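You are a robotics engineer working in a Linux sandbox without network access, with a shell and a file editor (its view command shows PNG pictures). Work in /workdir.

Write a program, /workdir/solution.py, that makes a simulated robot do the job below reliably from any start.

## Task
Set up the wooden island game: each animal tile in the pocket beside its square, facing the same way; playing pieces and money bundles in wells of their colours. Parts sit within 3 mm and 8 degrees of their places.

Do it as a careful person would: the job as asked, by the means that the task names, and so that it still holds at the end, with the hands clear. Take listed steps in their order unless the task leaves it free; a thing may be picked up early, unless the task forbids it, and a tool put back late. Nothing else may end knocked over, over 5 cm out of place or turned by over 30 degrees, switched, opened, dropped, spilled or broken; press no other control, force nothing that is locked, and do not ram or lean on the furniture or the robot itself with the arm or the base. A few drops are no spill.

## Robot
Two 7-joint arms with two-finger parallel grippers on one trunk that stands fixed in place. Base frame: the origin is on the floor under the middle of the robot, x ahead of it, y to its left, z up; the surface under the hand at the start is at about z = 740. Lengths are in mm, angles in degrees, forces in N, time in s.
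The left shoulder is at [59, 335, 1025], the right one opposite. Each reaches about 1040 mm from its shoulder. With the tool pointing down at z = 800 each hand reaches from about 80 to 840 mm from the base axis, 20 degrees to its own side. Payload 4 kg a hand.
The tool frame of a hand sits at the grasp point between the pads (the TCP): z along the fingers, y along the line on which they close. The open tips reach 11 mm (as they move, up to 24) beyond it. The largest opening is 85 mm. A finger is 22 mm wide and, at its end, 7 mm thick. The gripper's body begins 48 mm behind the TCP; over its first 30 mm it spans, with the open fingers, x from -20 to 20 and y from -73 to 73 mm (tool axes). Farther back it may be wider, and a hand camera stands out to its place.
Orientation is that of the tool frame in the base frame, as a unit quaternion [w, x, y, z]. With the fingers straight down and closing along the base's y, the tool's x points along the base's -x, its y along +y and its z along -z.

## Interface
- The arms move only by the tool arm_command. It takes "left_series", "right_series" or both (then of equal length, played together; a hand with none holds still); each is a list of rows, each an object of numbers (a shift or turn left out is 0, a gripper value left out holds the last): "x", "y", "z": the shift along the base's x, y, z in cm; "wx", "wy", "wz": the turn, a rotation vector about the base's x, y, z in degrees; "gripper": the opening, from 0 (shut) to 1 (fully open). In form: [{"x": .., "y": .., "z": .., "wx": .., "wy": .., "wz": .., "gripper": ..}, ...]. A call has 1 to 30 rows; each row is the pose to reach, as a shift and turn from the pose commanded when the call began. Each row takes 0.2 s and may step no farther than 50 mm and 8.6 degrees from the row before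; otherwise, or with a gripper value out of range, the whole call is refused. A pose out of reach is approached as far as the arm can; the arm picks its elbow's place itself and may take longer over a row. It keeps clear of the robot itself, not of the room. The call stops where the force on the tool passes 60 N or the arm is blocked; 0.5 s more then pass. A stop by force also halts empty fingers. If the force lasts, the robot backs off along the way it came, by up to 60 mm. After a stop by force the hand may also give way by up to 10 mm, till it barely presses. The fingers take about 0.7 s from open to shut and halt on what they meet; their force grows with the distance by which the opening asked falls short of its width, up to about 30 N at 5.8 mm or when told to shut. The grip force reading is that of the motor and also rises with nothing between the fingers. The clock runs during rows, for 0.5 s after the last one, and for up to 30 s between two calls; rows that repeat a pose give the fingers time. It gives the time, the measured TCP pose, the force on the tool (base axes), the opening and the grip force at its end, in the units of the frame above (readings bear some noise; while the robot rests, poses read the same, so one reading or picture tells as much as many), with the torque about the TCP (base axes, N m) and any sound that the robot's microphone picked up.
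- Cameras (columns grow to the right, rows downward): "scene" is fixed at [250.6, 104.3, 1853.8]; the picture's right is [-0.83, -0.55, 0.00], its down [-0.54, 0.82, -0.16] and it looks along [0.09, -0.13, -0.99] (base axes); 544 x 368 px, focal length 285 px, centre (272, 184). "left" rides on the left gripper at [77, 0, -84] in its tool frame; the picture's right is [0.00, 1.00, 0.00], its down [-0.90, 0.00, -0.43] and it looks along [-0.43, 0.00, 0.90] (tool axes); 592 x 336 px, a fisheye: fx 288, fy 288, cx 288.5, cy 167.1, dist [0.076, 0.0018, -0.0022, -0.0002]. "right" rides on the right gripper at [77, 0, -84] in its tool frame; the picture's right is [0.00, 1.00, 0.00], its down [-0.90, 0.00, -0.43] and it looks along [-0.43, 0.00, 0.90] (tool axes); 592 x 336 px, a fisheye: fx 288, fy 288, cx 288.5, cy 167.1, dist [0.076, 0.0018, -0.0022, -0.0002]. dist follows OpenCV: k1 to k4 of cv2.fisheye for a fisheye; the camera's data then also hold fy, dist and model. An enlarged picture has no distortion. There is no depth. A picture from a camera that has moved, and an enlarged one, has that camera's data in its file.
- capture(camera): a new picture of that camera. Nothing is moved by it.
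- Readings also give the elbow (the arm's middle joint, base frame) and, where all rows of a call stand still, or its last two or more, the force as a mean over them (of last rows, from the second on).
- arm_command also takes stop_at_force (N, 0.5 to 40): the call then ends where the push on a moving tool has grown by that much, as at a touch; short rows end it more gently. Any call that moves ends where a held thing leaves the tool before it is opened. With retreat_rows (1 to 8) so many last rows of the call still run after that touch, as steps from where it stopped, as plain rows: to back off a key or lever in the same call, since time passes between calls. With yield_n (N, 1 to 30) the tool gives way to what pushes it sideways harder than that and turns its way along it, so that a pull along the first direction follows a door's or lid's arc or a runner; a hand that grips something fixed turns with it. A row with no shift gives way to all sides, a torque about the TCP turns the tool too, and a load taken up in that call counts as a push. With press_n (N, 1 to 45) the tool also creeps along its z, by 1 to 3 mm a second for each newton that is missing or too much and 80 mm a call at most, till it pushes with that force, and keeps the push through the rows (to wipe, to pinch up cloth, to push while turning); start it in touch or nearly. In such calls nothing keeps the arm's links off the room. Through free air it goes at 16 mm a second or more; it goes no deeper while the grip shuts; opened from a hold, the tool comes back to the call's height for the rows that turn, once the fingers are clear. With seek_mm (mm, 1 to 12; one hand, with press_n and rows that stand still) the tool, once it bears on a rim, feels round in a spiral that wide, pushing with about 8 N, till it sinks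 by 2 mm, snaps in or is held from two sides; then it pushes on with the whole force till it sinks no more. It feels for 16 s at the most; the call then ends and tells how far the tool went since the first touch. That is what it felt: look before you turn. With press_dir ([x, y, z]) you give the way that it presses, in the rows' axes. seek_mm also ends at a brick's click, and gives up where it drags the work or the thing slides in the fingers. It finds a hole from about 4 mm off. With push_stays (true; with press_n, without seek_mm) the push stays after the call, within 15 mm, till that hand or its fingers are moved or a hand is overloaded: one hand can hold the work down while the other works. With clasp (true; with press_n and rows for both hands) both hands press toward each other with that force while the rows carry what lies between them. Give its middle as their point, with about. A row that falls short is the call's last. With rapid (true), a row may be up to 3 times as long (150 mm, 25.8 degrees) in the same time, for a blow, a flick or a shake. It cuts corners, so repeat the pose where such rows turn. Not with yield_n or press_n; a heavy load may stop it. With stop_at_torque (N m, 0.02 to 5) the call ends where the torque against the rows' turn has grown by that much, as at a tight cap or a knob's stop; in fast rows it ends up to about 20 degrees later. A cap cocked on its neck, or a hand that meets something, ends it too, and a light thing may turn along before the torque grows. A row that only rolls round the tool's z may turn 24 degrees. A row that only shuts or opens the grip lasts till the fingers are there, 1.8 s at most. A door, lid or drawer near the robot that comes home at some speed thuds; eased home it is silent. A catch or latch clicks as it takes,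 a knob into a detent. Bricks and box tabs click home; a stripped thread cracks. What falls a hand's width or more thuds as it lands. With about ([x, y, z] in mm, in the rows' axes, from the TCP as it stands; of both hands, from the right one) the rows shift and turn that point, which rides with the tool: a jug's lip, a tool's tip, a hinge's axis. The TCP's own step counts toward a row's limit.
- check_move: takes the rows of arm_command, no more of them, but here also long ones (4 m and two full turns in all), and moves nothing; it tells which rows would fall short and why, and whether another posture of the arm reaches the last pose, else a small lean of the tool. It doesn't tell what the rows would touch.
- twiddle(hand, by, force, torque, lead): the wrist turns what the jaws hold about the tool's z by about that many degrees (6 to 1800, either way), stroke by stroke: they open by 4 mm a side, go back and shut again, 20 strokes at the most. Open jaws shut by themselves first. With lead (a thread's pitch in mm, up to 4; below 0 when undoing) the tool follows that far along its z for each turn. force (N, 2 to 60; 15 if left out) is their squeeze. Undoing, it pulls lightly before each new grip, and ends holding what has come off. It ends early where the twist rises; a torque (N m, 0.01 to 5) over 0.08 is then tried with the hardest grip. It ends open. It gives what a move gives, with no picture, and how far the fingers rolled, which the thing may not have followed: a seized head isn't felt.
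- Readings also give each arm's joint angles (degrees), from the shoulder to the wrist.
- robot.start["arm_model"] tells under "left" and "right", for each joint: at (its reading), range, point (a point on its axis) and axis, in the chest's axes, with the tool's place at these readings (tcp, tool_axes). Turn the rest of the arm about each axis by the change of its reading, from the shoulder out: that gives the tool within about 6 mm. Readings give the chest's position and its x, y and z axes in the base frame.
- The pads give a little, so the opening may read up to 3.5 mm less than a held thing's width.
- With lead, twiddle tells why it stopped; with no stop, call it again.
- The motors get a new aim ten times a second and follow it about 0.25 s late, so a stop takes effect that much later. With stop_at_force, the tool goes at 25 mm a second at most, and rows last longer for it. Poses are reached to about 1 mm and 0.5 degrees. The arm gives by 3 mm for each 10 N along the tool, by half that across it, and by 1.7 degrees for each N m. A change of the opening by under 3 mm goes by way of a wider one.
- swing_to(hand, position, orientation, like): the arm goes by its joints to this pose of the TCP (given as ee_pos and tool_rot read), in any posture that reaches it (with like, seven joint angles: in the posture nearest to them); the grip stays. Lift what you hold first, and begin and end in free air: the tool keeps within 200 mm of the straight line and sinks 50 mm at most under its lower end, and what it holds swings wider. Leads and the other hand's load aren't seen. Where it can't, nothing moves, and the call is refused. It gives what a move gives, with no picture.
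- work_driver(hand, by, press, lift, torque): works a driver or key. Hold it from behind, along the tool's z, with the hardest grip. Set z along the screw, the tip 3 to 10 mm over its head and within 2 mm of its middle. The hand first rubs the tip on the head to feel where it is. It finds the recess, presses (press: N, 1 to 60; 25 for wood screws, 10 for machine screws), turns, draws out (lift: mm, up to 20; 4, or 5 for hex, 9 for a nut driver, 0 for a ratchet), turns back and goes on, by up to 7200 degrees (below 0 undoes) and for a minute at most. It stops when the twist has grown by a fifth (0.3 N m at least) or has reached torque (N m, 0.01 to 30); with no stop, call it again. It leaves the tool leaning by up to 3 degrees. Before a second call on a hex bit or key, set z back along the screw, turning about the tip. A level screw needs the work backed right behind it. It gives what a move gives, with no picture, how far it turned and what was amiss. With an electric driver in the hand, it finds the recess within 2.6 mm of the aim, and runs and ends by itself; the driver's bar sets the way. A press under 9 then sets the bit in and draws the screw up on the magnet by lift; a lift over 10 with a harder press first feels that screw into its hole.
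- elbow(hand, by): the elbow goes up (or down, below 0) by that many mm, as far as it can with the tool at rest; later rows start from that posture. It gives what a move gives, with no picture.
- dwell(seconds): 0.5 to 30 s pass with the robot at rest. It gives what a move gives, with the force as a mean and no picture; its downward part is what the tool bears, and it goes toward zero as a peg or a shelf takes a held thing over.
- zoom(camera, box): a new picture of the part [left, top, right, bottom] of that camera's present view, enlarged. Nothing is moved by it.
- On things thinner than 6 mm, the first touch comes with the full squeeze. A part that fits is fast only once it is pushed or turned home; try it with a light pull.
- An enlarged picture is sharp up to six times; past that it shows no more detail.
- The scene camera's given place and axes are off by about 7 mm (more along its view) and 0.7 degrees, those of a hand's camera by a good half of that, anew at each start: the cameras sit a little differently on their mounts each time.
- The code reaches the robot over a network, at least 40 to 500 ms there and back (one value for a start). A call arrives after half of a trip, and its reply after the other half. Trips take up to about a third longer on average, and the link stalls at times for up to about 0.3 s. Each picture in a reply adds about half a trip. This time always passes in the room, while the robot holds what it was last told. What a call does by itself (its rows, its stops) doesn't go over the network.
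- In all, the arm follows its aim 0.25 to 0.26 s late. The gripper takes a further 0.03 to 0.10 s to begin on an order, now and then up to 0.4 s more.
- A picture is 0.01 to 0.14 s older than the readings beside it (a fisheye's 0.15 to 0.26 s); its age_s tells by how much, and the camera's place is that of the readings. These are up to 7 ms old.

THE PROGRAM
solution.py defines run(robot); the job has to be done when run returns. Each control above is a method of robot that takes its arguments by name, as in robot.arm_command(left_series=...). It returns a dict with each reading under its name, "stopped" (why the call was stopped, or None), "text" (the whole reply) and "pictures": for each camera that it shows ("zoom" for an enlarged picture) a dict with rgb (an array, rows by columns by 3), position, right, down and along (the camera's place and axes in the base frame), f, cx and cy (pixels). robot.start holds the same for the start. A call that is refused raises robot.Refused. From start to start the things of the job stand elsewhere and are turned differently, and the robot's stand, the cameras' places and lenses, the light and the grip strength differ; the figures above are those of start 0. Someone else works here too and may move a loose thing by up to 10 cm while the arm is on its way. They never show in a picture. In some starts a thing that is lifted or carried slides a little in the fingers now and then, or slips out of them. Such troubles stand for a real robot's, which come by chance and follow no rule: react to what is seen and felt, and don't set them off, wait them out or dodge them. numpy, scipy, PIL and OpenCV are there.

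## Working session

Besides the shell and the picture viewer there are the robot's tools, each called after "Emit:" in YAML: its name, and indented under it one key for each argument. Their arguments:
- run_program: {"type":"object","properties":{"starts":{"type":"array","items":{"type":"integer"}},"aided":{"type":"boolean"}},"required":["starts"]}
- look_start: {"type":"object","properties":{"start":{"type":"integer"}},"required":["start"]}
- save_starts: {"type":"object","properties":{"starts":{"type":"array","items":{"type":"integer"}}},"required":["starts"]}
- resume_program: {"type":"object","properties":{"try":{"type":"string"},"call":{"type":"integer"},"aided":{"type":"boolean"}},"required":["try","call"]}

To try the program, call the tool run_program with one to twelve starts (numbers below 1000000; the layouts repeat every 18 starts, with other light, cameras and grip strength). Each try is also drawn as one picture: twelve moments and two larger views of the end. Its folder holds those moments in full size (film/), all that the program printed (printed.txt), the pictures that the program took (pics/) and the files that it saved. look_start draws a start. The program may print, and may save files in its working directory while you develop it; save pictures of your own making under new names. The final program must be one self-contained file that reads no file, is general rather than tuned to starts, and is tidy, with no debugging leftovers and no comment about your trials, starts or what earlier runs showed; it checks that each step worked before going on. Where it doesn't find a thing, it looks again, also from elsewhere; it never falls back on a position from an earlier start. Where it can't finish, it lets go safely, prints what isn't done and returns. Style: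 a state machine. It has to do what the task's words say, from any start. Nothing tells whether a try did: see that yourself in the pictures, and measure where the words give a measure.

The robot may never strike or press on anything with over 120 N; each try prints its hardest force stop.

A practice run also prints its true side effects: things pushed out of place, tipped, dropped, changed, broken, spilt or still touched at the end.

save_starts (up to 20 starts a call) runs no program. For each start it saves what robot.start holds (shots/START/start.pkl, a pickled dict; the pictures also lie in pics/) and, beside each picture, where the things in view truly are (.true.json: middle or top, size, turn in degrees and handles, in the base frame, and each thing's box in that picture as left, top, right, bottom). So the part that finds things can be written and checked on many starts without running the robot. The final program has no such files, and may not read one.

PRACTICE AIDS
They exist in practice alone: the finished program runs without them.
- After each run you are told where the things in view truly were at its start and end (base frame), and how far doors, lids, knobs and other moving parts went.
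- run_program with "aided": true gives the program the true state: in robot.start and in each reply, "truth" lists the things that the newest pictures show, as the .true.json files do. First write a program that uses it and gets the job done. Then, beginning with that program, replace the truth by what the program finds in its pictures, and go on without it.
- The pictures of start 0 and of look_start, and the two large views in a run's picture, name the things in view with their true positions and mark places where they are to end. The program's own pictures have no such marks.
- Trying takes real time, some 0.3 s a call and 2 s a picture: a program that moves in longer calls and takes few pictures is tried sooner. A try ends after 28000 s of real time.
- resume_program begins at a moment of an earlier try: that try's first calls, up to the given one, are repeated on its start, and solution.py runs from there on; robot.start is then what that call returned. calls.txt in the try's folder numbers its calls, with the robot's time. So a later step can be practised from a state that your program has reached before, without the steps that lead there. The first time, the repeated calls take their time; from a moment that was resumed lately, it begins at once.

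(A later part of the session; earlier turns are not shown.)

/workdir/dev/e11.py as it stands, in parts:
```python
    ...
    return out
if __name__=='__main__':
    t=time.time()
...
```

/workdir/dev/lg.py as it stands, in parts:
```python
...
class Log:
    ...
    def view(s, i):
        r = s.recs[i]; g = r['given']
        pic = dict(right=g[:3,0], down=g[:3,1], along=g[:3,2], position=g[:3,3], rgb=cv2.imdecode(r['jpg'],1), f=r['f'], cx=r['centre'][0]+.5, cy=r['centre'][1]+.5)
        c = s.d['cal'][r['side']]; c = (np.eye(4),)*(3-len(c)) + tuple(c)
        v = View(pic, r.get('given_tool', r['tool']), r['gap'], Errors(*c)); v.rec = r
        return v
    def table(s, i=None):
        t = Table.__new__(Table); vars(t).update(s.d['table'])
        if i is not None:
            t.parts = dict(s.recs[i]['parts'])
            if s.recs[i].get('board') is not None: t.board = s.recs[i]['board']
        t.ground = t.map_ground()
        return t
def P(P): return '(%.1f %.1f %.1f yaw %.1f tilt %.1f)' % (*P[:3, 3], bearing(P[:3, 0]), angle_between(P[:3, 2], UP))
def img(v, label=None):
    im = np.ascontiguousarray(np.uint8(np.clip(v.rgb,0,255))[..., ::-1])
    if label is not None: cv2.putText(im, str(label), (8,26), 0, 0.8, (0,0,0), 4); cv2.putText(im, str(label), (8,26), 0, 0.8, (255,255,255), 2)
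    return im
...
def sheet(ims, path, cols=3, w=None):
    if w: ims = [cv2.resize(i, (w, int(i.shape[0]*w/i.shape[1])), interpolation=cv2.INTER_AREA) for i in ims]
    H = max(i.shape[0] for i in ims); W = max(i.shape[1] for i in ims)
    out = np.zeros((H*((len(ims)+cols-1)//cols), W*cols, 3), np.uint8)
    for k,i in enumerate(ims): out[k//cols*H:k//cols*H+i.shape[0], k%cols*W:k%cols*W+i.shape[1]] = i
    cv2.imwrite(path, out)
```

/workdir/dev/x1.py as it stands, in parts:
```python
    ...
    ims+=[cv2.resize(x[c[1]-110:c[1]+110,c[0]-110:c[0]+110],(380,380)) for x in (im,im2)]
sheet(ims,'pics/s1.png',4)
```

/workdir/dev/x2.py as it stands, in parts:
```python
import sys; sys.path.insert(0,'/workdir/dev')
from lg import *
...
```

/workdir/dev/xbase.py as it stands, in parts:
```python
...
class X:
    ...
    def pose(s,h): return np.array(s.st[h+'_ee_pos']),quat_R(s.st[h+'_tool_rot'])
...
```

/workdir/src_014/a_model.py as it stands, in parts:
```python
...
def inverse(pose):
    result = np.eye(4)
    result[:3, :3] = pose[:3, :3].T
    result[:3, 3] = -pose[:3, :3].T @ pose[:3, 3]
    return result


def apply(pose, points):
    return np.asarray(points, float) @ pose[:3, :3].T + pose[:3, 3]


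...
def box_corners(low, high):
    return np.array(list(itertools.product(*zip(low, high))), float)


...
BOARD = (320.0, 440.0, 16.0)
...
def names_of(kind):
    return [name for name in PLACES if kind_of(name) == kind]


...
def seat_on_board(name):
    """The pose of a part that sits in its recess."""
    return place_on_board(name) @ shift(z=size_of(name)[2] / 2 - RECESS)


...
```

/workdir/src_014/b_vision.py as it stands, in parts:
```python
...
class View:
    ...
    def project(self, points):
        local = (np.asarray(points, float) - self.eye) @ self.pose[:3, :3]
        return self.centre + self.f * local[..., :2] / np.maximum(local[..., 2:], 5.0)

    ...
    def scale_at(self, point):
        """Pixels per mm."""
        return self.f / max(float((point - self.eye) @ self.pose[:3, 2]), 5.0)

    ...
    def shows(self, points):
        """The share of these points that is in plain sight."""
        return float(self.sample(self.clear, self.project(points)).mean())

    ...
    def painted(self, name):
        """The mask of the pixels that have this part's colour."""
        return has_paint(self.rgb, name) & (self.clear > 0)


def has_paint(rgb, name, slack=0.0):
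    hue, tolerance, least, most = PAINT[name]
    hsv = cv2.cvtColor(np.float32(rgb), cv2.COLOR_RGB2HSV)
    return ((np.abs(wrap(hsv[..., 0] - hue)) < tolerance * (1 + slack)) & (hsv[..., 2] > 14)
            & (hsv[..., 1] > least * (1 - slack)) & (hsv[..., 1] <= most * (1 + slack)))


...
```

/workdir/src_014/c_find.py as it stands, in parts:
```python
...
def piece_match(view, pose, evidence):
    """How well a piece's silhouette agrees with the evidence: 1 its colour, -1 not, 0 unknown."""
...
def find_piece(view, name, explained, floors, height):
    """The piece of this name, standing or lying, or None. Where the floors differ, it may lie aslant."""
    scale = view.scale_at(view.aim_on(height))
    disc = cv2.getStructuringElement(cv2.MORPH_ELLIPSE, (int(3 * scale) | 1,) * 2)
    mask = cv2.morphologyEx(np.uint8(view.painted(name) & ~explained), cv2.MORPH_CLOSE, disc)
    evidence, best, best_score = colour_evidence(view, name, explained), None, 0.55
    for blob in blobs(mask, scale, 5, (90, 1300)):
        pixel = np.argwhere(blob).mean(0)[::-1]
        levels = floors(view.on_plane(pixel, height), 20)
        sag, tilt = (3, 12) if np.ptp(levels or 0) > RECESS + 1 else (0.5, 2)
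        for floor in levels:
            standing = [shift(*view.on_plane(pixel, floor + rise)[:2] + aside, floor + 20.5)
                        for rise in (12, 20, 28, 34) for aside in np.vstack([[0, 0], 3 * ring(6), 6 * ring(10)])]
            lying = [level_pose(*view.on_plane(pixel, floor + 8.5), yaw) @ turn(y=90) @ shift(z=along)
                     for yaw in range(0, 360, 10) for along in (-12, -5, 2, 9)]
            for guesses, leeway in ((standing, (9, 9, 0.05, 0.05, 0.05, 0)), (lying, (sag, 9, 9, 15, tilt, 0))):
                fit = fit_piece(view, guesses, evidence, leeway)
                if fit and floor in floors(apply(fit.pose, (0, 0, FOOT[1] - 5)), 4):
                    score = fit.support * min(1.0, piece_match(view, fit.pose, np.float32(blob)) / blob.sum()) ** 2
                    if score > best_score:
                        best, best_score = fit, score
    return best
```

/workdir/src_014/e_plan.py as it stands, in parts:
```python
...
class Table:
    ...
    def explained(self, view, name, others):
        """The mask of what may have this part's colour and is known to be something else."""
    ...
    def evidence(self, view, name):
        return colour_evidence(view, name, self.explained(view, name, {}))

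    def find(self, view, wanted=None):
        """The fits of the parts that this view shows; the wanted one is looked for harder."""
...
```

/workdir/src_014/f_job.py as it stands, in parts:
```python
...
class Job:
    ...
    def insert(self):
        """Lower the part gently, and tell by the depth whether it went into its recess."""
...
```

```bash
cd /workdir; for s in 208 212 217; do echo == $s; cut -c1-150 runs/014_start$s/printed.txt | awk '/DROP|NOT SEATED|STOP|MISS|TEXT|END|SEARCH|NONE|RELAY|CHECK|RECOVER|FIND_|SET_ASIDE|REFUSED|REVIEW|CRASH|STOCK/' | grep -v boardfit | awk 'f||/playing piece/{f=1;print}' | head -48; done
```

```text
== 208
 777.8 DROP blue playing piece [471.6 65.8 791.7]
 784.1 RECOVER blue playing piece try 1 #378 real 1556
 898.6 DROP green playing piece [581.5 -392.8 827.4]
 904.1 RECOVER green playing piece try 1 #435 real 1737
 918.8    plan NONE 0.5s
 918.8 FIND_AGAIN green playing piece try 4 #444 real 1762
1008.9    MISS pink money bundle [0.6 -0.1 2.6 -0.1 -0.0 -0.0]
1015.6    MISS pink money bundle [-0.1 -0.1 2.9 -0.0 -0.1 -0.0]
1046.8 DROP blue money bundle [568.2 118.2 787.1]
1053.6 RECOVER blue money bundle try 1 #510 real 1985
1159.8 DROP purple money bundle [594.6 -201.4 790.1]
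1165.6 RECOVER purple money bundle try 1 #567 real 2137
1206.2    plan NONE 0.4s
1206.2 FIND_AGAIN green playing piece try 5 #591 real 2192
1229.3    plan NONE 0.7s
1229.3 FIND_AGAIN green playing piece try 6 #600 real 2231
1255.3    plan NONE 0.4s
1255.3 FIND_AGAIN green playing piece try 7 #610 real 2276
1271.8    plan NONE 0.4s
1271.8 FIND_AGAIN green playing piece try 8 #617 real 2301
1285.2    plan NONE 0.4s
1285.2 FIND_AGAIN green playing piece try 9 #623 real 2326
1298.6    plan NONE 1.2s
1298.6 FIND_AGAIN green playing piece try 10 #629 real 2351
1313.9 REVIEW green playing piece try 10 #635 real 2382
1388.7 END done 19 tries {'orange carp tile': 2, 'black hen tile': 2, 'yellow fish tile': 2, 'beige crab tile': 2, 'blue playing piece': 2, 'green pla
1388.7 END done 19 ['green playing piece']
== 212
 708.7 DROP green playing piece [377.0 -234.5 791.4]
 714.5 RECOVER green playing piece try 1 #369 real 1564
 720.4    NOT SEATED green playing piece err [-57.4 147.1 3.1]
 778.5 DROP red playing piece [482.3 -56.3 799.1]
 784.8 RECOVER red playing piece try 1 #405 real 1687
 790.9    NOT SEATED red playing piece err [-107.9 -68.2 10.1]
 790.9    plan right head -45 pitch 0 [-19.1 0.0 -0.0] w 41.0 gap 54.0 cost 4.3 RELAY (410.0 -250.0 757.6 yaw -53.8 tilt 90.0) 1.4s
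 809.2    plan right head -45 pitch 0 [-19.1 0.2 -0.0] w 41.0 gap 54.0 cost 3.7 RELAY (410.0 -250.0 757.6 yaw -6.2 tilt 90.0) 3.5s
 832.8    plan right head -0 pitch 65 [-19.0 0.1 1.2] w 18.0 gap 31.0 cost 3.6 RELAY (410.0 300.0 769.1 yaw 60.0 tilt 0.0) 2.3s
 841.5    plan right head -0 pitch 65 [-19.0 0.0 1.2] w 18.0 gap 31.0 cost 4.3 RELAY (410.0 300.0 769.1 yaw 60.0 tilt 0.0) 2.7s
 939.7 DROP blue playing piece [334.3 -165.4 827.0]
 946.6 RECOVER blue playing piece try 1 #477 real 1957
 963.1    NOT SEATED blue playing piece err [-19.1 -19.1 -3.9]
 996.9 FIND_AGAIN blue playing piece try 1 #498 real 2052
1012.9    NOT SEATED blue playing piece err [-19.3 -18.8 -3.9]
1024.4    NOT SEATED blue playing piece err [-19.1 -18.9 -3.9]
1034.1    NOT SEATED blue playing piece err [-19.3 -18.7 -3.9]
1045.0    track blue playing piece NONE
1045.0 FIND_AGAIN blue playing piece try 2 #516 real 2124
1052.6    NOT SEATED blue playing piece err [-19.4 -18.8 -3.9]
1059.6    NOT SEATED blue playing piece err [-19.3 -19.1 -3.9]
1071.8    NOT SEATED blue playing piece err [-19.4 -19.1 -3.9]
1071.8 SEARCH blue playing piece try 2 #526 real 2165
1108.6    plan right head -45 pitch 0 [-16.1 0.0 -0.0] w 41.0 gap 54.0 cost 1.5 RELAY (410.0 -250.0 757.6 yaw 72.7 tilt 90.0) 0.8s
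1124.6    track blue playing piece NONE
1124.6 FIND_AGAIN blue playing piece try 2 #546 real 2250
1131.0    NOT SEATED blue playing piece err [-19.3 -18.8 -3.9]
1137.6    NOT SEATED blue playing piece err [-19.3 -18.9 -3.9]
1149.7    NOT SEATED blue playing piece err [-19.3 -18.8 -3.9]
1149.7 SEARCH blue playing piece try 2 #556 real 2296
1210.5    NOT SEATED blue playing piece err [-19.4 -19.0 -3.9]
1222.8    track blue playing piece NONE
1222.8 FIND_AGAIN blue playing piece try 2 #579 real 2426
1230.4    NOT SEATED blue playing piece err [-19.3 -18.9 -3.9]
1237.6    NOT SEATED blue playing piece err [-19.1 -18.8 -3.9]
1249.6    NOT SEATED blue playing piece err [-19.2 -19.1 -3.9]
1249.6 SEARCH blue playing piece try 2 #589 real 2466
1263.8    NOT SEATED blue playing piece err [-19.7 -18.8 -3.9]
1278.7    track blue playing piece NONE
1278.7 FIND_AGAIN blue playing piece try 2 #597 real 2516
1285.5    NOT SEATED blue playing piece err [-19.3 -18.9 -3.9]
1292.3    NOT SEATED blue playing piece err [-19.3 -19.1 -3.9]
1303.9    NOT SEATED blue playing piece err [-19.4 -19.1 -3.9]
1303.9 SEARCH blue playing piece try 2 #607 real 2557
1317.9    plan right head 225 pitch -0 [-16.1 -0.0 0.0] w 41.0 gap 54.0 cost 1.5 RELAY (410.0 -250.0 757.6 yaw -2.8 tilt 90.0) 0.5s
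1332.4    track blue playing piece NONE
1332.4 FIND_AGAIN blue playing piece try 2 #615 real 2593
1338.4    NOT SEATED blue playing piece err [-19.4 -18.9 -3.9]
== 217
 842.5 DROP red playing piece [466.3 -52.7 799.3]
 848.3 RECOVER red playing piece try 1 #394 real 1764
 854.2    NOT SEATED red playing piece err [-46.5 -14.4 8.3]
 854.2    plan left head -0 pitch 65 [-19.0 0.1 1.2] w 18.0 gap 31.0 cost 3.9 RELAY (410.0 -200.0 769.3 yaw -30.0 tilt 0.0) 0.8s
 865.3    plan left head 0 pitch 65 [-19.0 -0.0 1.2] w 18.0 gap 31.0 cost 3.6 RELAY (410.0 -200.0 769.3 yaw -30.0 tilt 0.0) 1.2s
 953.8 DROP blue playing piece [628.3 46.9 827.2]
 959.6 RECOVER blue playing piece try 1 #448 real 1943
 984.7 FIND_AGAIN blue playing piece try 1 #459 real 1992
 994.1    NOT SEATED blue playing piece err [-251.4 -162.5 8.3]
1004.6    NOT SEATED blue playing piece err [-251.9 -162.4 8.3]
1016.8 SEARCH blue playing piece try 1 #471 real 2032
1084.3    NOT SEATED blue playing piece err [-251.2 -162.8 8.3]
1132.1    plan right head 214 pitch -0 [-18.6 4.8 0.0] w 41.0 gap 54.0 cost 6.3 RELAY (410.0 -200.0 757.8 yaw 91.0 tilt 90.0) 0.3s
1144.0    track blue playing piece NONE
1144.0 FIND_AGAIN blue playing piece try 1 #509 real 2227
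1167.7 SEARCH blue playing piece try 1 #519 real 2271
1180.1    NOT SEATED blue playing piece err [-251.9 -161.9 8.3]
1225.4    NOT SEATED blue playing piece err [-251.5 -162.1 8.3]
1350.7 DROP yellow playing piece [661.7 189.8 868.2]
1354.4    TEXT ['heard: thud']
1356.5 RECOVER yellow playing piece try 1 #578 real 2574
1369.4    plan left head -0 pitch 75 [-19.6 0.0 -12.6] w 18.0 gap 31.0 cost 3.0 RELAY (410.0 -200.0 757.8 yaw 89.2 tilt 90.0) 0.7s
1383.6    plan left head -0 pitch 90 [-17.6 0.0 -10.0] w 18.0 gap 31.0 cost 2.3 RELAY (410.0 -200.0 757.8 yaw 134.7 tilt 90.0) 0.9s
1408.1    plan left head -0 pitch 65 [-19.0 0.0 1.2] w 18.0 gap 31.0 cost 3.1 RELAY (410.0 -200.0 769.3 yaw -30.0 tilt 0.0) 1.7s
1413.7    plan left head -0 pitch 65 [-19.0 0.0 1.2] w 18.0 gap 31.0 cost 3.1 RELAY (410.0 -200.0 769.3 yaw -30.0 tilt 0.0) 1.0s
1445.6    REFUSED swing_to it found no way there; nothing moved
1483.3 SEARCH blue playing piece try 3 #637 real 2771
1526.2    NOT SEATED blue playing piece err [-251.7 -162.2 8.3]
1534.8    NOT SEATED blue playing piece err [-251.3 -162.3 8.3]
1617.3    plan NONE 0.3s
1617.3 FIND_AGAIN blue playing piece try 4 #685 real 2969
1647.3 SEARCH blue playing piece try 4 #696 real 3012
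1713.7    NOT SEATED blue playing piece err [-250.9 -162.5 8.3]
1772.5    NOT SEATED blue playing piece err [-251.3 -162.3 8.3]
1823.2 DROP purple money bundle [512.1 97.1 827.8]
1830.5 RECOVER purple money bundle try 1 #755 real 3285
1837.7    NOT SEATED purple money bundle 
1862.9    MISS purple money bundle [0.3 0.2 2.9 0.2 -0.0 -0.2]
1977.7 DROP pink money bundle [445.9 273.5 830.9]
1985.5 RECOVER pink money bundle try 1 #837 real 3526
2029.1 SEARCH blue playing piece try 6 #861 real 3599
2080.4    NOT SEATED blue playing piece err [-251.0 -162.3 8.3]
2124.2    NOT SEATED blue playing piece err [-251.4 -162.1 8.3]
2139.4    NOT SEATED blue playing piece err [-251.9 -161.7 8.3]
2158.0 SEARCH blue playing piece try 8 #908 real 3813
2204.1    NOT SEATED blue playing piece err [-251.7 -162.4 8.3]
2278.4 SEARCH blue playing piece try 10 #954 real 4012
2335.2    NOT SEATED blue playing piece err [-251.0 -162.5 8.3]
```

```bash
cd /workdir && cat > dev/x3.py <<'EOF'
import sys; sys.path.insert(0,'/workdir/dev')
from lg import *
ims=[]
for run,name,n in (('014_start208','green playing piece',3),('014_start212','blue playing piece',3),('014_start212','yellow playing piece',3),('014_start217','blue playing piece',3)):
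    L=Log('runs/'+run); c=np.array(L.recs[-1]['truth'][name]['centre'],float); print(run,L.recs[-1]['truth'][name])
    c_=[]
    for i,r in enumerate(L.recs):
        if name in r['truth'] and np.linalg.norm(np.array(r['truth'][name]['centre'])-c)<3:
            v=L.view(i)
            if v.shows(c+box_corners((-20,-20,-10),(20,20,20)))>.99: c_.append((v.scale_at(c),i))
    print([(i,round(s,1)) for s,i in sorted(c_,key=lambda x:x[1])])
    for s,i in sorted(c_)[::-1][:2*n:2]:
        v=L.view(i); im=img(v); p=v.project(c); w=int(75*s)
        M=np.float32([[190/w,0,190-p[0]*190/w],[0,190/w,190-p[1]*190/w]]); im=cv2.warpAffine(im,M,(380,380)); cv2.putText(im,'%s %d'%(run[-3:],i),(5,20),0,.7,(255,255,255),2); ims.append(im)
sheet(ims,'pics/s1.png',3)
EOF
python3 dev/x3.py
```

```text
014_start208 {'name': 'green playing piece', 'centre': [749.0, -413.0, 748.0], 'size': [18.0, 18.0, 41.0], 'yaw': 140.0, 'tilt': 94, 'foot_top_z': [734.0, 762.0]}
[(73, 1.8), (95, 1.8), (96, 1.4), (97, 1.8), (98, 1.4), (99, 2.3), (100, 1.8), (101, 1.4), (102, 1.8), (103, 1.4), (104, 1.8), (105, 1.4), (106, 1.8), (107, 1.4)]
014_start212 {'name': 'blue playing piece', 'centre': [353.0, -146.0, 776.0], 'size': [18.0, 18.0, 41.0], 'yaw': -74.0, 'tilt': 0, 'foot_top_z': [756.0, 797.0]}
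[(77, 1.8), (82, 2.0), (83, 1.6), (84, 2.5), (85, 2.8), (86, 1.9), (87, 1.5), (88, 2.5), (94, 3.1), (95, 1.9), (96, 1.5), (97, 2.6), (103, 1.4), (104, 2.8), (105, 1.9), (106, 1.5), (107, 2.5), (108, 1.4), (109, 2.8), (110, 1.9), (111, 1.5), (112, 2.5), (114, 3.0), (115, 1.9), (116, 1.5), (117, 2.5), (119, 2.8), (120, 1.9), (121, 1.5), (122, 2.5), (128, 1.5), (129, 2.8), (130, 1.9), (131, 1.5), (132, 2.5), (139, 2.8), (140, 1.9), (141, 1.5), (142, 2.5), (143, 1.4), (144, 2.8), (145, 1.9), (146, 1.5), (147, 2.5), (149, 2.8), (150, 1.9), (151, 1.5), (152, 2.5), (158, 1.4), (169, 1.8), (170, 2.8), (171, 1.9), (172, 1.5), (173, 2.5), (175, 1.9), (176, 1.5), (177, 2.5), (183, 1.4), (184, 2.8), (185, 1.9), (186, 1.5), (187, 2.5), (193, 1.4), (194, 2.8), (195, 1.9), (196, 1.5), (197, 2.5), (199, 3.1), (200, 1.9), (201, 1.5), (202, 2.5), (204, 2.8), (205, 1.9), (206, 1.5), (207, 2.5), (213, 1.4), (214, 2.8), (215, 1.9), (216, 1.5), (217, 2.5), (223, 1.4), (224, 2.8), (225, 1.9), (226, 1.5), (227, 2.5), (228, 1.4), (229, 2.8), (230, 1.9), (231, 1.5), (232, 2.5), (234, 2.8), (235, 1.9), (236, 1.5), (237, 2.5), (239, 2.8), (240, 1.9), (241, 1.5), (242, 2.5), (248, 1.5), (249, 2.8), (250, 1.9), (251, 1.5), (252, 2.5), (259, 2.8), (260, 1.9), (261, 1.5), (262, 2.5)]
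014_start212 {'name': 'yellow playing piece', 'centre': [441.0, -126.0, 776.0], 'size': [18.0, 18.0, 41.0], 'yaw': -59.0, 'tilt': 0, 'foot_top_z': [756.0, 797.0]}
[(169, 1.8), (171, 2.0), (172, 1.6), (175, 2.1), (176, 1.6), (183, 1.4), (185, 2.0), (186, 1.6), (192, 1.4), (193, 1.4), (195, 2.0), (196, 1.6), (200, 2.1), (201, 1.6), (203, 1.4), (205, 2.0), (206, 1.6), (212, 1.4), (215, 2.0), (216, 1.6), (223, 1.4), (225, 2.0), (226, 1.6), (230, 2.0), (231, 1.6), (235, 2.0), (236, 1.6), (238, 1.4), (240, 2.0), (241, 1.6), (248, 1.6), (250, 2.0), (251, 1.6), (260, 2.0), (261, 1.6)]
014_start217 {'name': 'blue playing piece', 'centre': [635.0, 47.0, 764.0], 'size': [18.0, 18.0, 41.0], 'yaw': -92.0, 'tilt': 94, 'foot_top_z': [751.0, 778.0]}
[(79, 1.7), (80, 1.7), (91, 1.4), (92, 1.3), (95, 1.4), (96, 2.9), (97, 1.9), (98, 1.5), (99, 2.4), (104, 1.4), (107, 1.3), (116, 1.8), (132, 1.4), (135, 1.3), (149, 1.3), (150, 1.3), (159, 1.9), (182, 1.3), (183, 1.3), (196, 1.4), (197, 1.4), (200, 1.3), (211, 1.4), (212, 1.3), (213, 1.3), (223, 2.3)]
```

View /workdir/pics/s1.png

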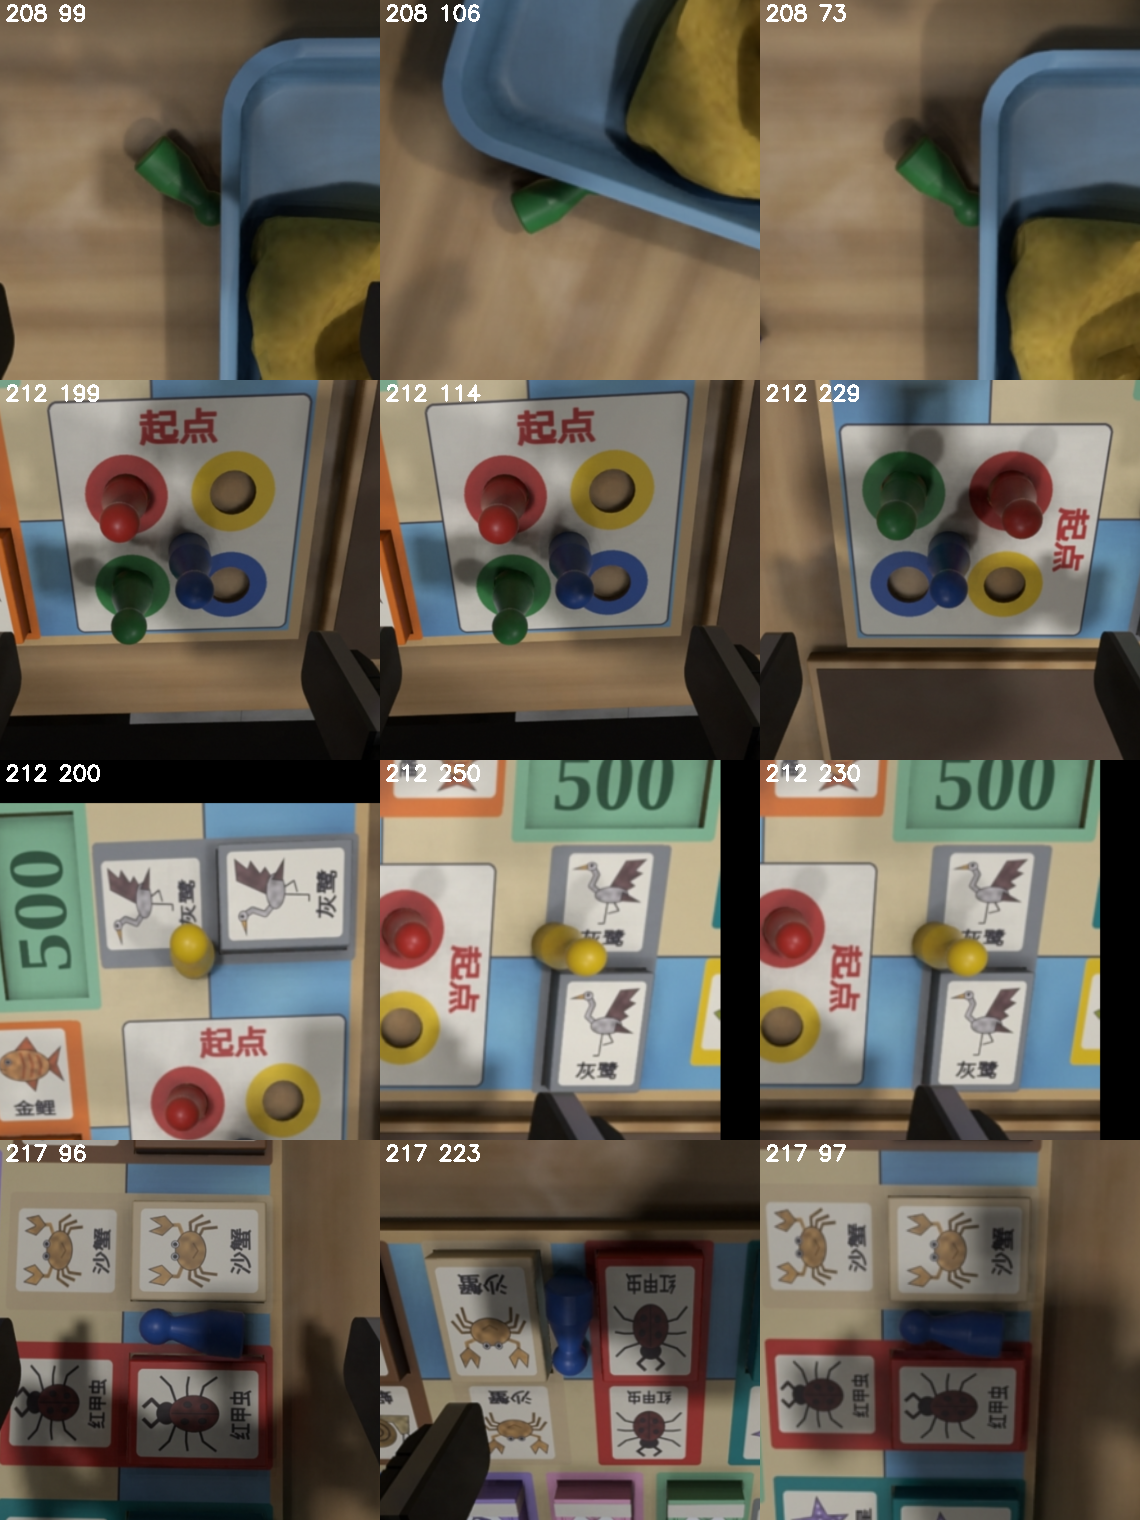

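```bash
cd /workdir && for d in runs/01[0-4]_*; do awk -v d=$d '/DROP/{drop=1} /left the tool/{st=$0} /RECOVER/{ if(!drop) print d, $0; drop=0}' $d/printed.txt; done | cut -c1-100
cat > dev/x4.py <<'EOF'
import sys; sys.path.insert(0,'/workdir/dev')
from lg import *
ims=[]
for run,name,ix in (('014_start212','blue playing piece',(82,83,85,94)),('014_start217','blue playing piece',(79,96,97,223))):
    L=Log('runs/'+run); c=np.array(L.recs[-1]['truth'][name]['centre'],float)
    for i in ix:
        v=L.view(i); T=L.table(i); s=v.scale_at(c); p=v.project(c); w=int(60*s)
        M=np.float32([[120/w,0,120-p[0]*120/w],[0,120/w,120-p[1]*120/w]])
        hsv=cv2.cvtColor(v.rgb,cv2.COLOR_RGB2HSV)
        plane = np.array([[0, 1, (1 - BOARD[0]) / 2], [1, 0, (1 - BOARD[1]) / 2], [0, 0, 0], [0, 0, 1]])
        camera = np.array([[v.f, 0, v.centre[0], 0], [0, v.f, v.centre[1], 0], [0, 0, 1, 0]])
        pr=cv2.warpPerspective(np.float32(T.print), camera @ inverse(v.pose) @ T.board @ plane, v.clear.shape[::-1])
        ph=cv2.cvtColor(pr,cv2.COLOR_RGB2HSV)
        a=img(v); b=a.copy(); ex=T.explained(v,name,{}); b[v.painted(name)&~ex]=(0,255,255); b[v.painted(name)&ex]=(0,0,255)
        sm=lambda x,m: cv2.applyColorMap(np.uint8(np.clip(x,0,1)*255*m),cv2.COLORMAP_JET)
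        ims+=[cv2.warpAffine(x,M,(240,240)) for x in (a,b,sm(hsv[...,1],v.painted(name)),sm(ph[...,1],has_paint(pr,name,.2)))]
sheet(ims,'pics/s1.png',8)
EOF
python3 dev/x4.py
```

```text
runs/010_start6  555.9 RECOVER brown snail tile try 1 #283 real 893
runs/011_start6  159.8 RECOVER grey heron tile try 1 #59 real 437
runs/011_start7  363.8 RECOVER brown snail tile try 1 #168 real 707
runs/011_start7  843.6 RECOVER green playing piece try 1 #385 real 1447
runs/011_start7 1079.0 RECOVER green money bundle try 1 #517 real 1793
runs/011_start8  237.1 RECOVER black hen tile try 1 #100 real 568
runs/011_start8  877.8 RECOVER blue playing piece try 3 #414 real 1510
runs/012_start1  192.6 RECOVER green turtle tile try 1 #83 real 835
runs/012_start11  300.5 RECOVER orange carp tile try 1 #139 real 1019
runs/012_start11  525.5 RECOVER beige crab tile try 1 #234 real 1410
runs/012_start4  323.3 RECOVER black hen tile try 1 #140 real 980
runs/012_start4  563.2 RECOVER yellow fish tile try 1 #260 real 1357
runs/012_start5  502.5 RECOVER brown snail tile try 1 #254 real 1309
runs/013_start108  317.6 RECOVER orange carp tile try 2 #146 real 849
runs/013_start108  554.0 RECOVER black hen tile try 1 #277 real 1281
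runs/013_start114 1086.5 RECOVER blue money bundle try 1 #524 real 2198
runs/013_start114 1129.1 RECOVER blue money bundle try 2 #538 real 2271
runs/013_start121  255.3 RECOVER black hen tile try 1 #101 real 674
runs/013_start124  709.6 RECOVER yellow fish tile try 1 #313 real 1536
runs/014_start124  256.5 RECOVER green turtle tile try 1 #104 real 840
runs/014_start124  396.1 RECOVER teal starfish tile try 1 #175 real 1065
runs/014_start124  696.5 RECOVER yellow fish tile try 1 #324 real 1519
runs/014_start210  367.9 RECOVER red beetle tile try 1 #169 real 973
runs/014_start210  864.8 RECOVER yellow playing piece try 2 #427 real 1727
runs/014_start210  977.3 RECOVER blue playing piece try 1 #480 real 1909
runs/014_start210 1049.8 RECOVER pink money bundle try 1 #518 real 2016
runs/014_start212  392.0 RECOVER black hen tile try 1 #191 real 1054
```

View /workdir/pics/s1.png

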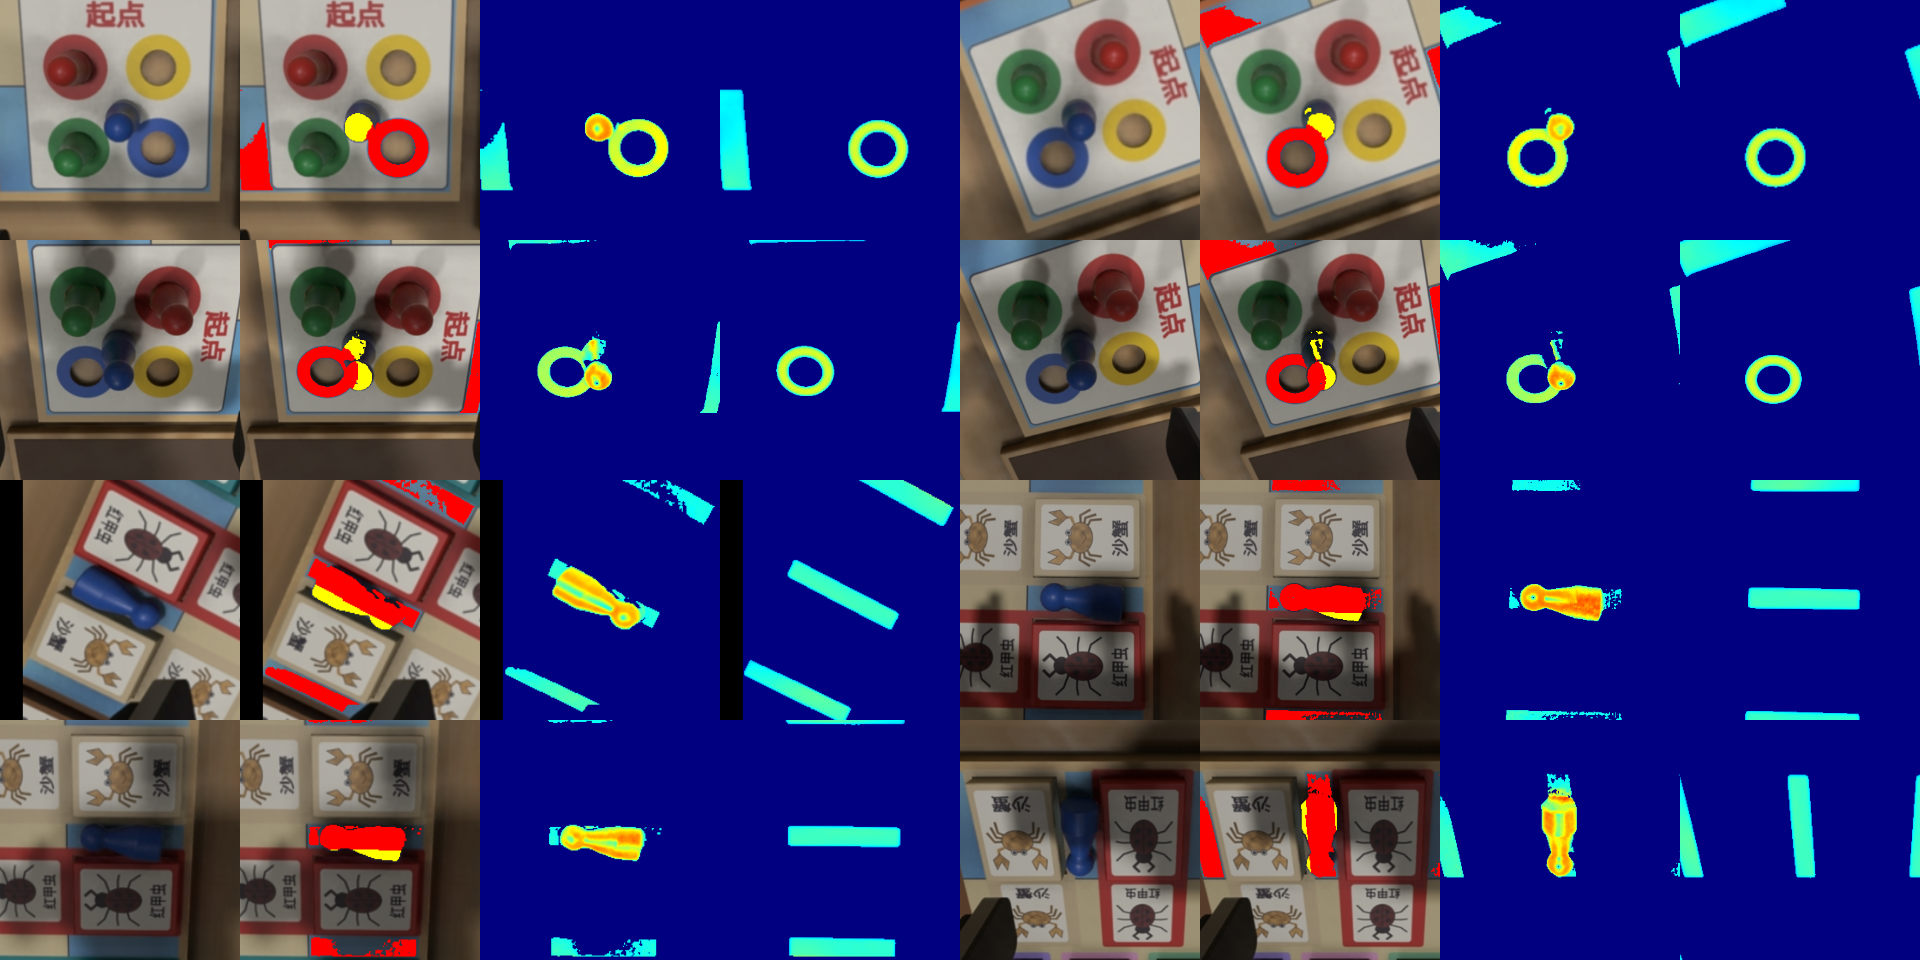

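```bash
cd /workdir && cat > dev/e12.py <<'EOF'
import sys; sys.path.insert(0,'/workdir/dev')
from lg import *
import multiprocessing as mp, time, collections, glob
cv2.setNumThreads(1)
prog.find_faces=lambda *a,**k:{}
prog.find_bundle=lambda *a,**k:None
_names=prog.names_of
def one(run):
    L=Log(run); out=[]; count=collections.Counter()
    for i,r in enumerate(L.recs):
        if r['held'] is not None or r['board'] is None: continue
        for name in names_of('piece'):
            if name in r['done'] or name not in r['truth']: continue
            t=r['truth'][name]; c=np.array(t['centre'],float)
            T=None
            seat=(r['board']@seat_on_board(name))[:3,3]
            on=(np.abs(apply(inverse(r['board']),c)[:2])<np.array(BOARD[:2])/2+10).all()
            if np.linalg.norm(seat-c)<5 or not (name==r['name'] or on): continue
            v=L.view(i); vis=v.shows(c+box_corners((-12,-12,-8),(12,12,12)))>0.99
            if not vis and name!=r['name']: continue
            key=(name,tuple(np.round(c/5)),vis); count[key]+=1
            if count[key]>(10 if vis else 14): continue
            T=L.table(i)
            prog.names_of=lambda k:[name] if k=='piece' else [] if k=='bundle' else _names(k)
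            f=T.find(v,name).get(name); prog.names_of=_names
            lying=t.get('tilt',0)>45
            if f:
                e=f.pose[:3,3]-c
                res='hit' if np.hypot(*e[:2])<5 and abs(e[2])<5 and (abs(f.pose[2,2])<.7)==lying else 'near' if np.hypot(*e[:2])<25 else 'false'
            else: res='miss' if vis else 'none'
            out.append((res,run[5:],i,name,bool(lying),bool(on),round(v.scale_at(c),1),f and round(f.support,2),f and e.round(1)))
    return out
if __name__=='__main__':
    t=time.time()
    runs=sys.argv[1:] or sorted(glob.glob('runs/01[34]_*'))
    with mp.Pool(2) as p: res=sum(p.map(one,runs,1),[])
    pickle.dump(res,open('/tmp/e12.pkl','wb'))
    for name in names_of('piece'):
        for on in (0,1): print(name,'on board' if on else 'off',dict(collections.Counter(r[0] for r in res if r[3]==name and r[5]==on)))
    g=collections.defaultdict(list)
    for r in res:
        if r[0] not in('hit','none'): g[r[1],r[3].split()[0],'lying' if r[4] else 'standing'].append('%s%d'%(r[0][0],r[2]))
    for k,x in g.items(): print(*k,' '.join(x))
    print(time.time()-t)
EOF
timeout 570 python3 dev/e12.py
```

```text
blue playing piece off {'hit': 24, 'miss': 2, 'none': 1}
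blue playing piece on board {'hit': 27, 'miss': 22, 'none': 41, 'near': 2}
green playing piece off {'hit': 42, 'none': 12, 'miss': 5}
green playing piece on board {'hit': 8, 'miss': 3}
yellow playing piece off {'hit': 35, 'none': 1}
yellow playing piece on board {'none': 31, 'hit': 48, 'miss': 4}
red playing piece off {'hit': 45, 'none': 1, 'near': 2}
red playing piece on board {'hit': 28, 'none': 1}
013_start111 red lying n65
013_start111 blue standing m75 m76 m77
014_start115 red lying n66
014_start115 blue standing m71
014_start203 blue standing m72
014_start205 yellow standing m70 m74 m75
014_start205 blue standing m80
014_start208 green lying m95 m97 m98 m100 m102
014_start212 blue standing m77 m82 m83 m85 m86 m87 m88 n93 m94 m95
014_start212 yellow standing m183
014_start214 green lying m59 m104 m105
014_start214 blue standing n68
014_start217 blue lying m79 m80 m83 m91 m92 m96 m97 m98 m99
162.2247245311737
```

```bash
cd /workdir && cat > dev/x5.py <<'EOF'
import sys; sys.path.insert(0,'/workdir/dev')
from lg import *
ims=[]
old=prog.fit_edges
def fe(view,pose,model,leeway,reaches,tol=0.25):
    f=old(view,pose,model,leeway,reaches,tol)
    if callable(model):
        ev=T.evidence(view,name); m=piece_match(view,f.pose,ev); a=piece_match(view,f.pose,np.abs(ev))
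        if np.linalg.norm(f.pose[:3,3]-c)<8 and (abs(f.pose[2,2])<.7)==(t['tilt']>45): print('     ',(f.pose[:3,3]-c).round(1),'sup %.2f seen %.2f agree %.2f'%(f.support,f.seen,m/max(a,1)))
    return f
prog.fit_edges=fe
prog.find_faces=lambda *a,**k:{}
prog.find_bundle=lambda *a,**k:None
_names=prog.names_of
for a in sys.argv[1:]:
    run,col,ix=a.split(':'); name=col+' playing piece'; L=Log('runs/'+run)
    for i in map(int,ix.split(',')):
        v=L.view(i); T=L.table(i); t=v.rec['truth'][name]; c=np.array(t['centre'],float); s=v.scale_at(c); p=v.project(c); w=int(45*s)
        prog.names_of=lambda k:[name] if k=='piece' else [] if k=='bundle' else _names(k)
        print(run,i,name,c); f=T.find(v,name).get(name); print('  ->',f and P(f.pose)); prog.names_of=_names
        M=np.float32([[100/w,0,100-p[0]*100/w],[0,100/w,100-p[1]*100/w]])
        a=img(v); ev=T.evidence(v,name); b=cv2.applyColorMap(np.uint8((ev+1)*127),cv2.COLORMAP_JET)
        x=[cv2.warpAffine(x,M,(200,200)) for x in (np.uint8(np.clip(a*1.5,0,255)),b)]; cv2.putText(x[0],'%s %d'%(run[-3:],i),(3,15),0,.5,(255,255,255),2); ims+=x
sheet(ims,'pics/s1.png',8)
EOF
python3 dev/x5.py 013_start111:blue:75,76,77 014_start115:blue:71 014_start203:blue:72 014_start205:yellow:70,74,75 014_start205:blue:80 014_start212:blue:77,82,83,85,86,88,94 014_start214:green:59,104 014_start208:green:95,97 | head -120
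```

```text
013_start111 75 blue playing piece [371. -67. 776.]
      [0.1 0.2 0.5] sup 0.76 seen 1.00 agree 0.16
      [0.1 0.2 0.5] sup 0.77 seen 1.00 agree 0.16
  -> None
013_start111 76 blue playing piece [371. -67. 776.]
      [ 0.  -0.1  0.5] sup 0.90 seen 1.00 agree 0.18
      [ 0.  -0.1  0.5] sup 0.90 seen 1.00 agree 0.18
  -> None
013_start111 77 blue playing piece [371. -67. 776.]
      [-0.6 -0.   0.5] sup 0.97 seen 1.00 agree 0.34
      [-0.6 -0.   0.5] sup 0.97 seen 1.00 agree 0.34
  -> None
014_start115 71 blue playing piece [302. 459. 760.]
      [ 0.1 -0.   0.5] sup 0.78 seen 1.00 agree 0.39
      [ 0.1 -0.   0.5] sup 0.78 seen 1.00 agree 0.39
      [ 0.1 -0.   0.5] sup 0.78 seen 1.00 agree 0.39
      [ 0.1 -0.   0.5] sup 0.78 seen 1.00 agree 0.39
      [ 0.1 -0.   0.5] sup 0.78 seen 1.00 agree 0.39
      [ 0.1 -0.   0.5] sup 0.78 seen 1.00 agree 0.39
      [ 0.1 -0.   0.5] sup 0.78 seen 1.00 agree 0.39
      [ 0.1 -0.   0.5] sup 0.78 seen 1.00 agree 0.39
  -> None
014_start203 72 blue playing piece [454. -54. 776.]
      [ 1.4  2.2 -3.7] sup 0.78 seen 1.00 agree 0.49
      [ 1.4  2.2 -3.7] sup 0.78 seen 1.00 agree 0.49
      [ 1.4  2.2 -3.7] sup 0.78 seen 1.00 agree 0.49
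      [ 1.4  2.2 -3.7] sup 0.80 seen 1.00 agree 0.49
      [0.8 0.7 0.3] sup 0.75 seen 1.00 agree 0.44
      [0.8 0.7 0.3] sup 0.75 seen 1.00 agree 0.44
      [0.8 0.7 0.3] sup 0.74 seen 1.00 agree 0.44
      [0.8 0.7 0.3] sup 0.76 seen 1.00 agree 0.44
      [ 1.4  2.2 -3.7] sup 0.78 seen 1.00 agree 0.49
      [ 1.4  2.2 -3.7] sup 0.80 seen 1.00 agree 0.49
      [0.8 0.7 0.3] sup 0.75 seen 1.00 agree 0.44
      [0.8 0.6 0.3] sup 0.73 seen 1.00 agree 0.43
      [0.8 0.6 0.3] sup 0.72 seen 1.00 agree 0.43
      [0.8 0.6 0.3] sup 0.73 seen 1.00 agree 0.43
      [ 1.4  2.2 -3.7] sup 0.78 seen 1.00 agree 0.49
      [ 1.4  2.2 -3.7] sup 0.78 seen 1.00 agree 0.49
      [ 1.4  2.2 -3.7] sup 0.78 seen 1.00 agree 0.49
      [ 1.4  2.2 -3.7] sup 0.80 seen 1.00 agree 0.49
      [0.8 0.7 0.3] sup 0.75 seen 1.00 agree 0.44
      [0.8 0.7 0.3] sup 0.75 seen 1.00 agree 0.44
      [0.8 0.7 0.3] sup 0.74 seen 1.00 agree 0.44
      [0.8 0.7 0.3] sup 0.76 seen 1.00 agree 0.44
      [ 1.4  2.2 -3.7] sup 0.78 seen 1.00 agree 0.49
      [ 1.4  2.2 -3.7] sup 0.80 seen 1.00 agree 0.49
      [0.8 0.7 0.3] sup 0.75 seen 1.00 agree 0.44
      [0.8 0.6 0.3] sup 0.73 seen 1.00 agree 0.43
      [0.8 0.6 0.3] sup 0.72 seen 1.00 agree 0.43
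      [0.8 0.6 0.3] sup 0.73 seen 1.00 agree 0.43
  -> None
014_start205 70 yellow playing piece [ 349. -146.  776.]
  -> None
014_start205 74 yellow playing piece [ 349. -146.  776.]
      [ 0.9  0.2 -0.1] sup 0.55 seen 1.00 agree 0.23
      [ 0.9  0.2 -0.1] sup 0.54 seen 1.00 agree 0.23
      [ 0.9  0.2 -0.1] sup 0.54 seen 1.00 agree 0.23
      [ 0.9  0.2 -0.1] sup 0.55 seen 1.00 agree 0.23
      [ 0.9  0.2 -0.1] sup 0.55 seen 1.00 agree 0.23
      [ 0.9  0.2 -0.1] sup 0.54 seen 1.00 agree 0.23
      [ 0.9  0.2 -0.1] sup 0.54 seen 1.00 agree 0.23
      [ 0.9  0.2 -0.1] sup 0.55 seen 1.00 agree 0.23
  -> None
014_start205 75 yellow playing piece [ 349. -146.  776.]
      [-2.2 -5.6 -0.1] sup 0.25 seen 1.00 agree 0.29
      [-1.2 -6.6 -0.1] sup 0.23 seen 1.00 agree 0.24
      [-1.4 -4.  -0.1] sup 0.27 seen 1.00 agree 0.30
      [-2.7 -5.9 -0.1] sup 0.32 seen 1.00 agree 0.31
      [-2.2 -5.6 -0.1] sup 0.25 seen 1.00 agree 0.29
      [-1.2 -6.6 -0.1] sup 0.23 seen 1.00 agree 0.24
      [-1.4 -4.  -0.1] sup 0.27 seen 1.00 agree 0.30
      [-2.7 -5.9 -0.1] sup 0.32 seen 1.00 agree 0.31
  -> None
014_start205 80 blue playing piece [302. 459. 760.]
      [ 0.6  0.3 -0.1] sup 0.79 seen 1.00 agree 0.27
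      [ 0.6  0.3 -0.1] sup 0.77 seen 1.00 agree 0.27
      [ 0.6  0.3 -0.1] sup 0.75 seen 1.00 agree 0.27
      [ 0.6  0.3 -0.1] sup 0.77 seen 1.00 agree 0.27
      [ 0.6  0.3 -0.1] sup 0.79 seen 1.00 agree 0.27
      [ 0.6  0.3 -0.1] sup 0.77 seen 1.00 agree 0.27
      [ 0.6  0.3 -0.1] sup 0.75 seen 1.00 agree 0.27
      [ 0.6  0.3 -0.1] sup 0.77 seen 1.00 agree 0.27
  -> None
014_start212 77 blue playing piece [ 353. -146.  776.]
  -> None
014_start212 82 blue playing piece [ 353. -146.  776.]
      [-0.9 -0.4  0.1] sup 0.93 seen 1.00 agree 0.32
      [-0.9 -0.4  0.1] sup 0.93 seen 1.00 agree 0.32
  -> None
014_start212 83 blue playing piece [ 353. -146.  776.]
      [-2.9 -5.6  0.1] sup 0.21 seen 1.00 agree 0.42
      [-2.2 -7.1  0.1] sup 0.31 seen 1.00 agree 0.34
      [-0.7 -0.7  0.1] sup 0.86 seen 1.00 agree 0.22
      [-2.9 -5.6  0.1] sup 0.21 seen 1.00 agree 0.42
      [-2.2 -7.1  0.1] sup 0.31 seen 1.00 agree 0.34
      [-0.7 -0.7  0.1] sup 0.86 seen 1.00 agree 0.22
  -> None
014_start212 85 blue playing piece [ 353. -146.  776.]
      [-0.9 -1.   0.1] sup 0.63 seen 1.00 agree 0.37
      [-0.9 -1.   0.1] sup 0.63 seen 1.00 agree 0.37
      [-0.9 -1.   0.1] sup 0.63 seen 1.00 agree 0.37
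      [-0.9 -1.   0.1] sup 0.64 seen 1.00 agree 0.37
  -> None
014_start212 86 blue playing piece [ 353. -146.  776.]
      [-0.9 -3.2  0.1] sup 0.52 seen 1.00 agree 0.36
      [-1.  -0.5  0.1] sup 0.80 seen 1.00 agree 0.35
      [-1.  -0.5  0.1] sup 0.83 seen 1.00 agree 0.35
      [-0.9 -3.2  0.1] sup 0.52 seen 1.00 agree 0.36
      [-1.  -0.5  0.1] sup 0.80 seen 1.00 agree 0.35
      [-1.  -0.5  0.1] sup 0.83 seen 1.00 agree 0.35
  -> None
014_start212 88 blue playing piece [ 353. -146.  776.]
      [-7.6 -1.8  0.1] sup 0.25 seen 1.00 agree 0.02
  -> None
014_start212 94 blue playing piece [ 353. -146.  776.]
  -> None
014_start214 59 green playing piece [280. -16. 764.]
  -> None
014_start214 104 green playing piece [280. -16. 764.]
```

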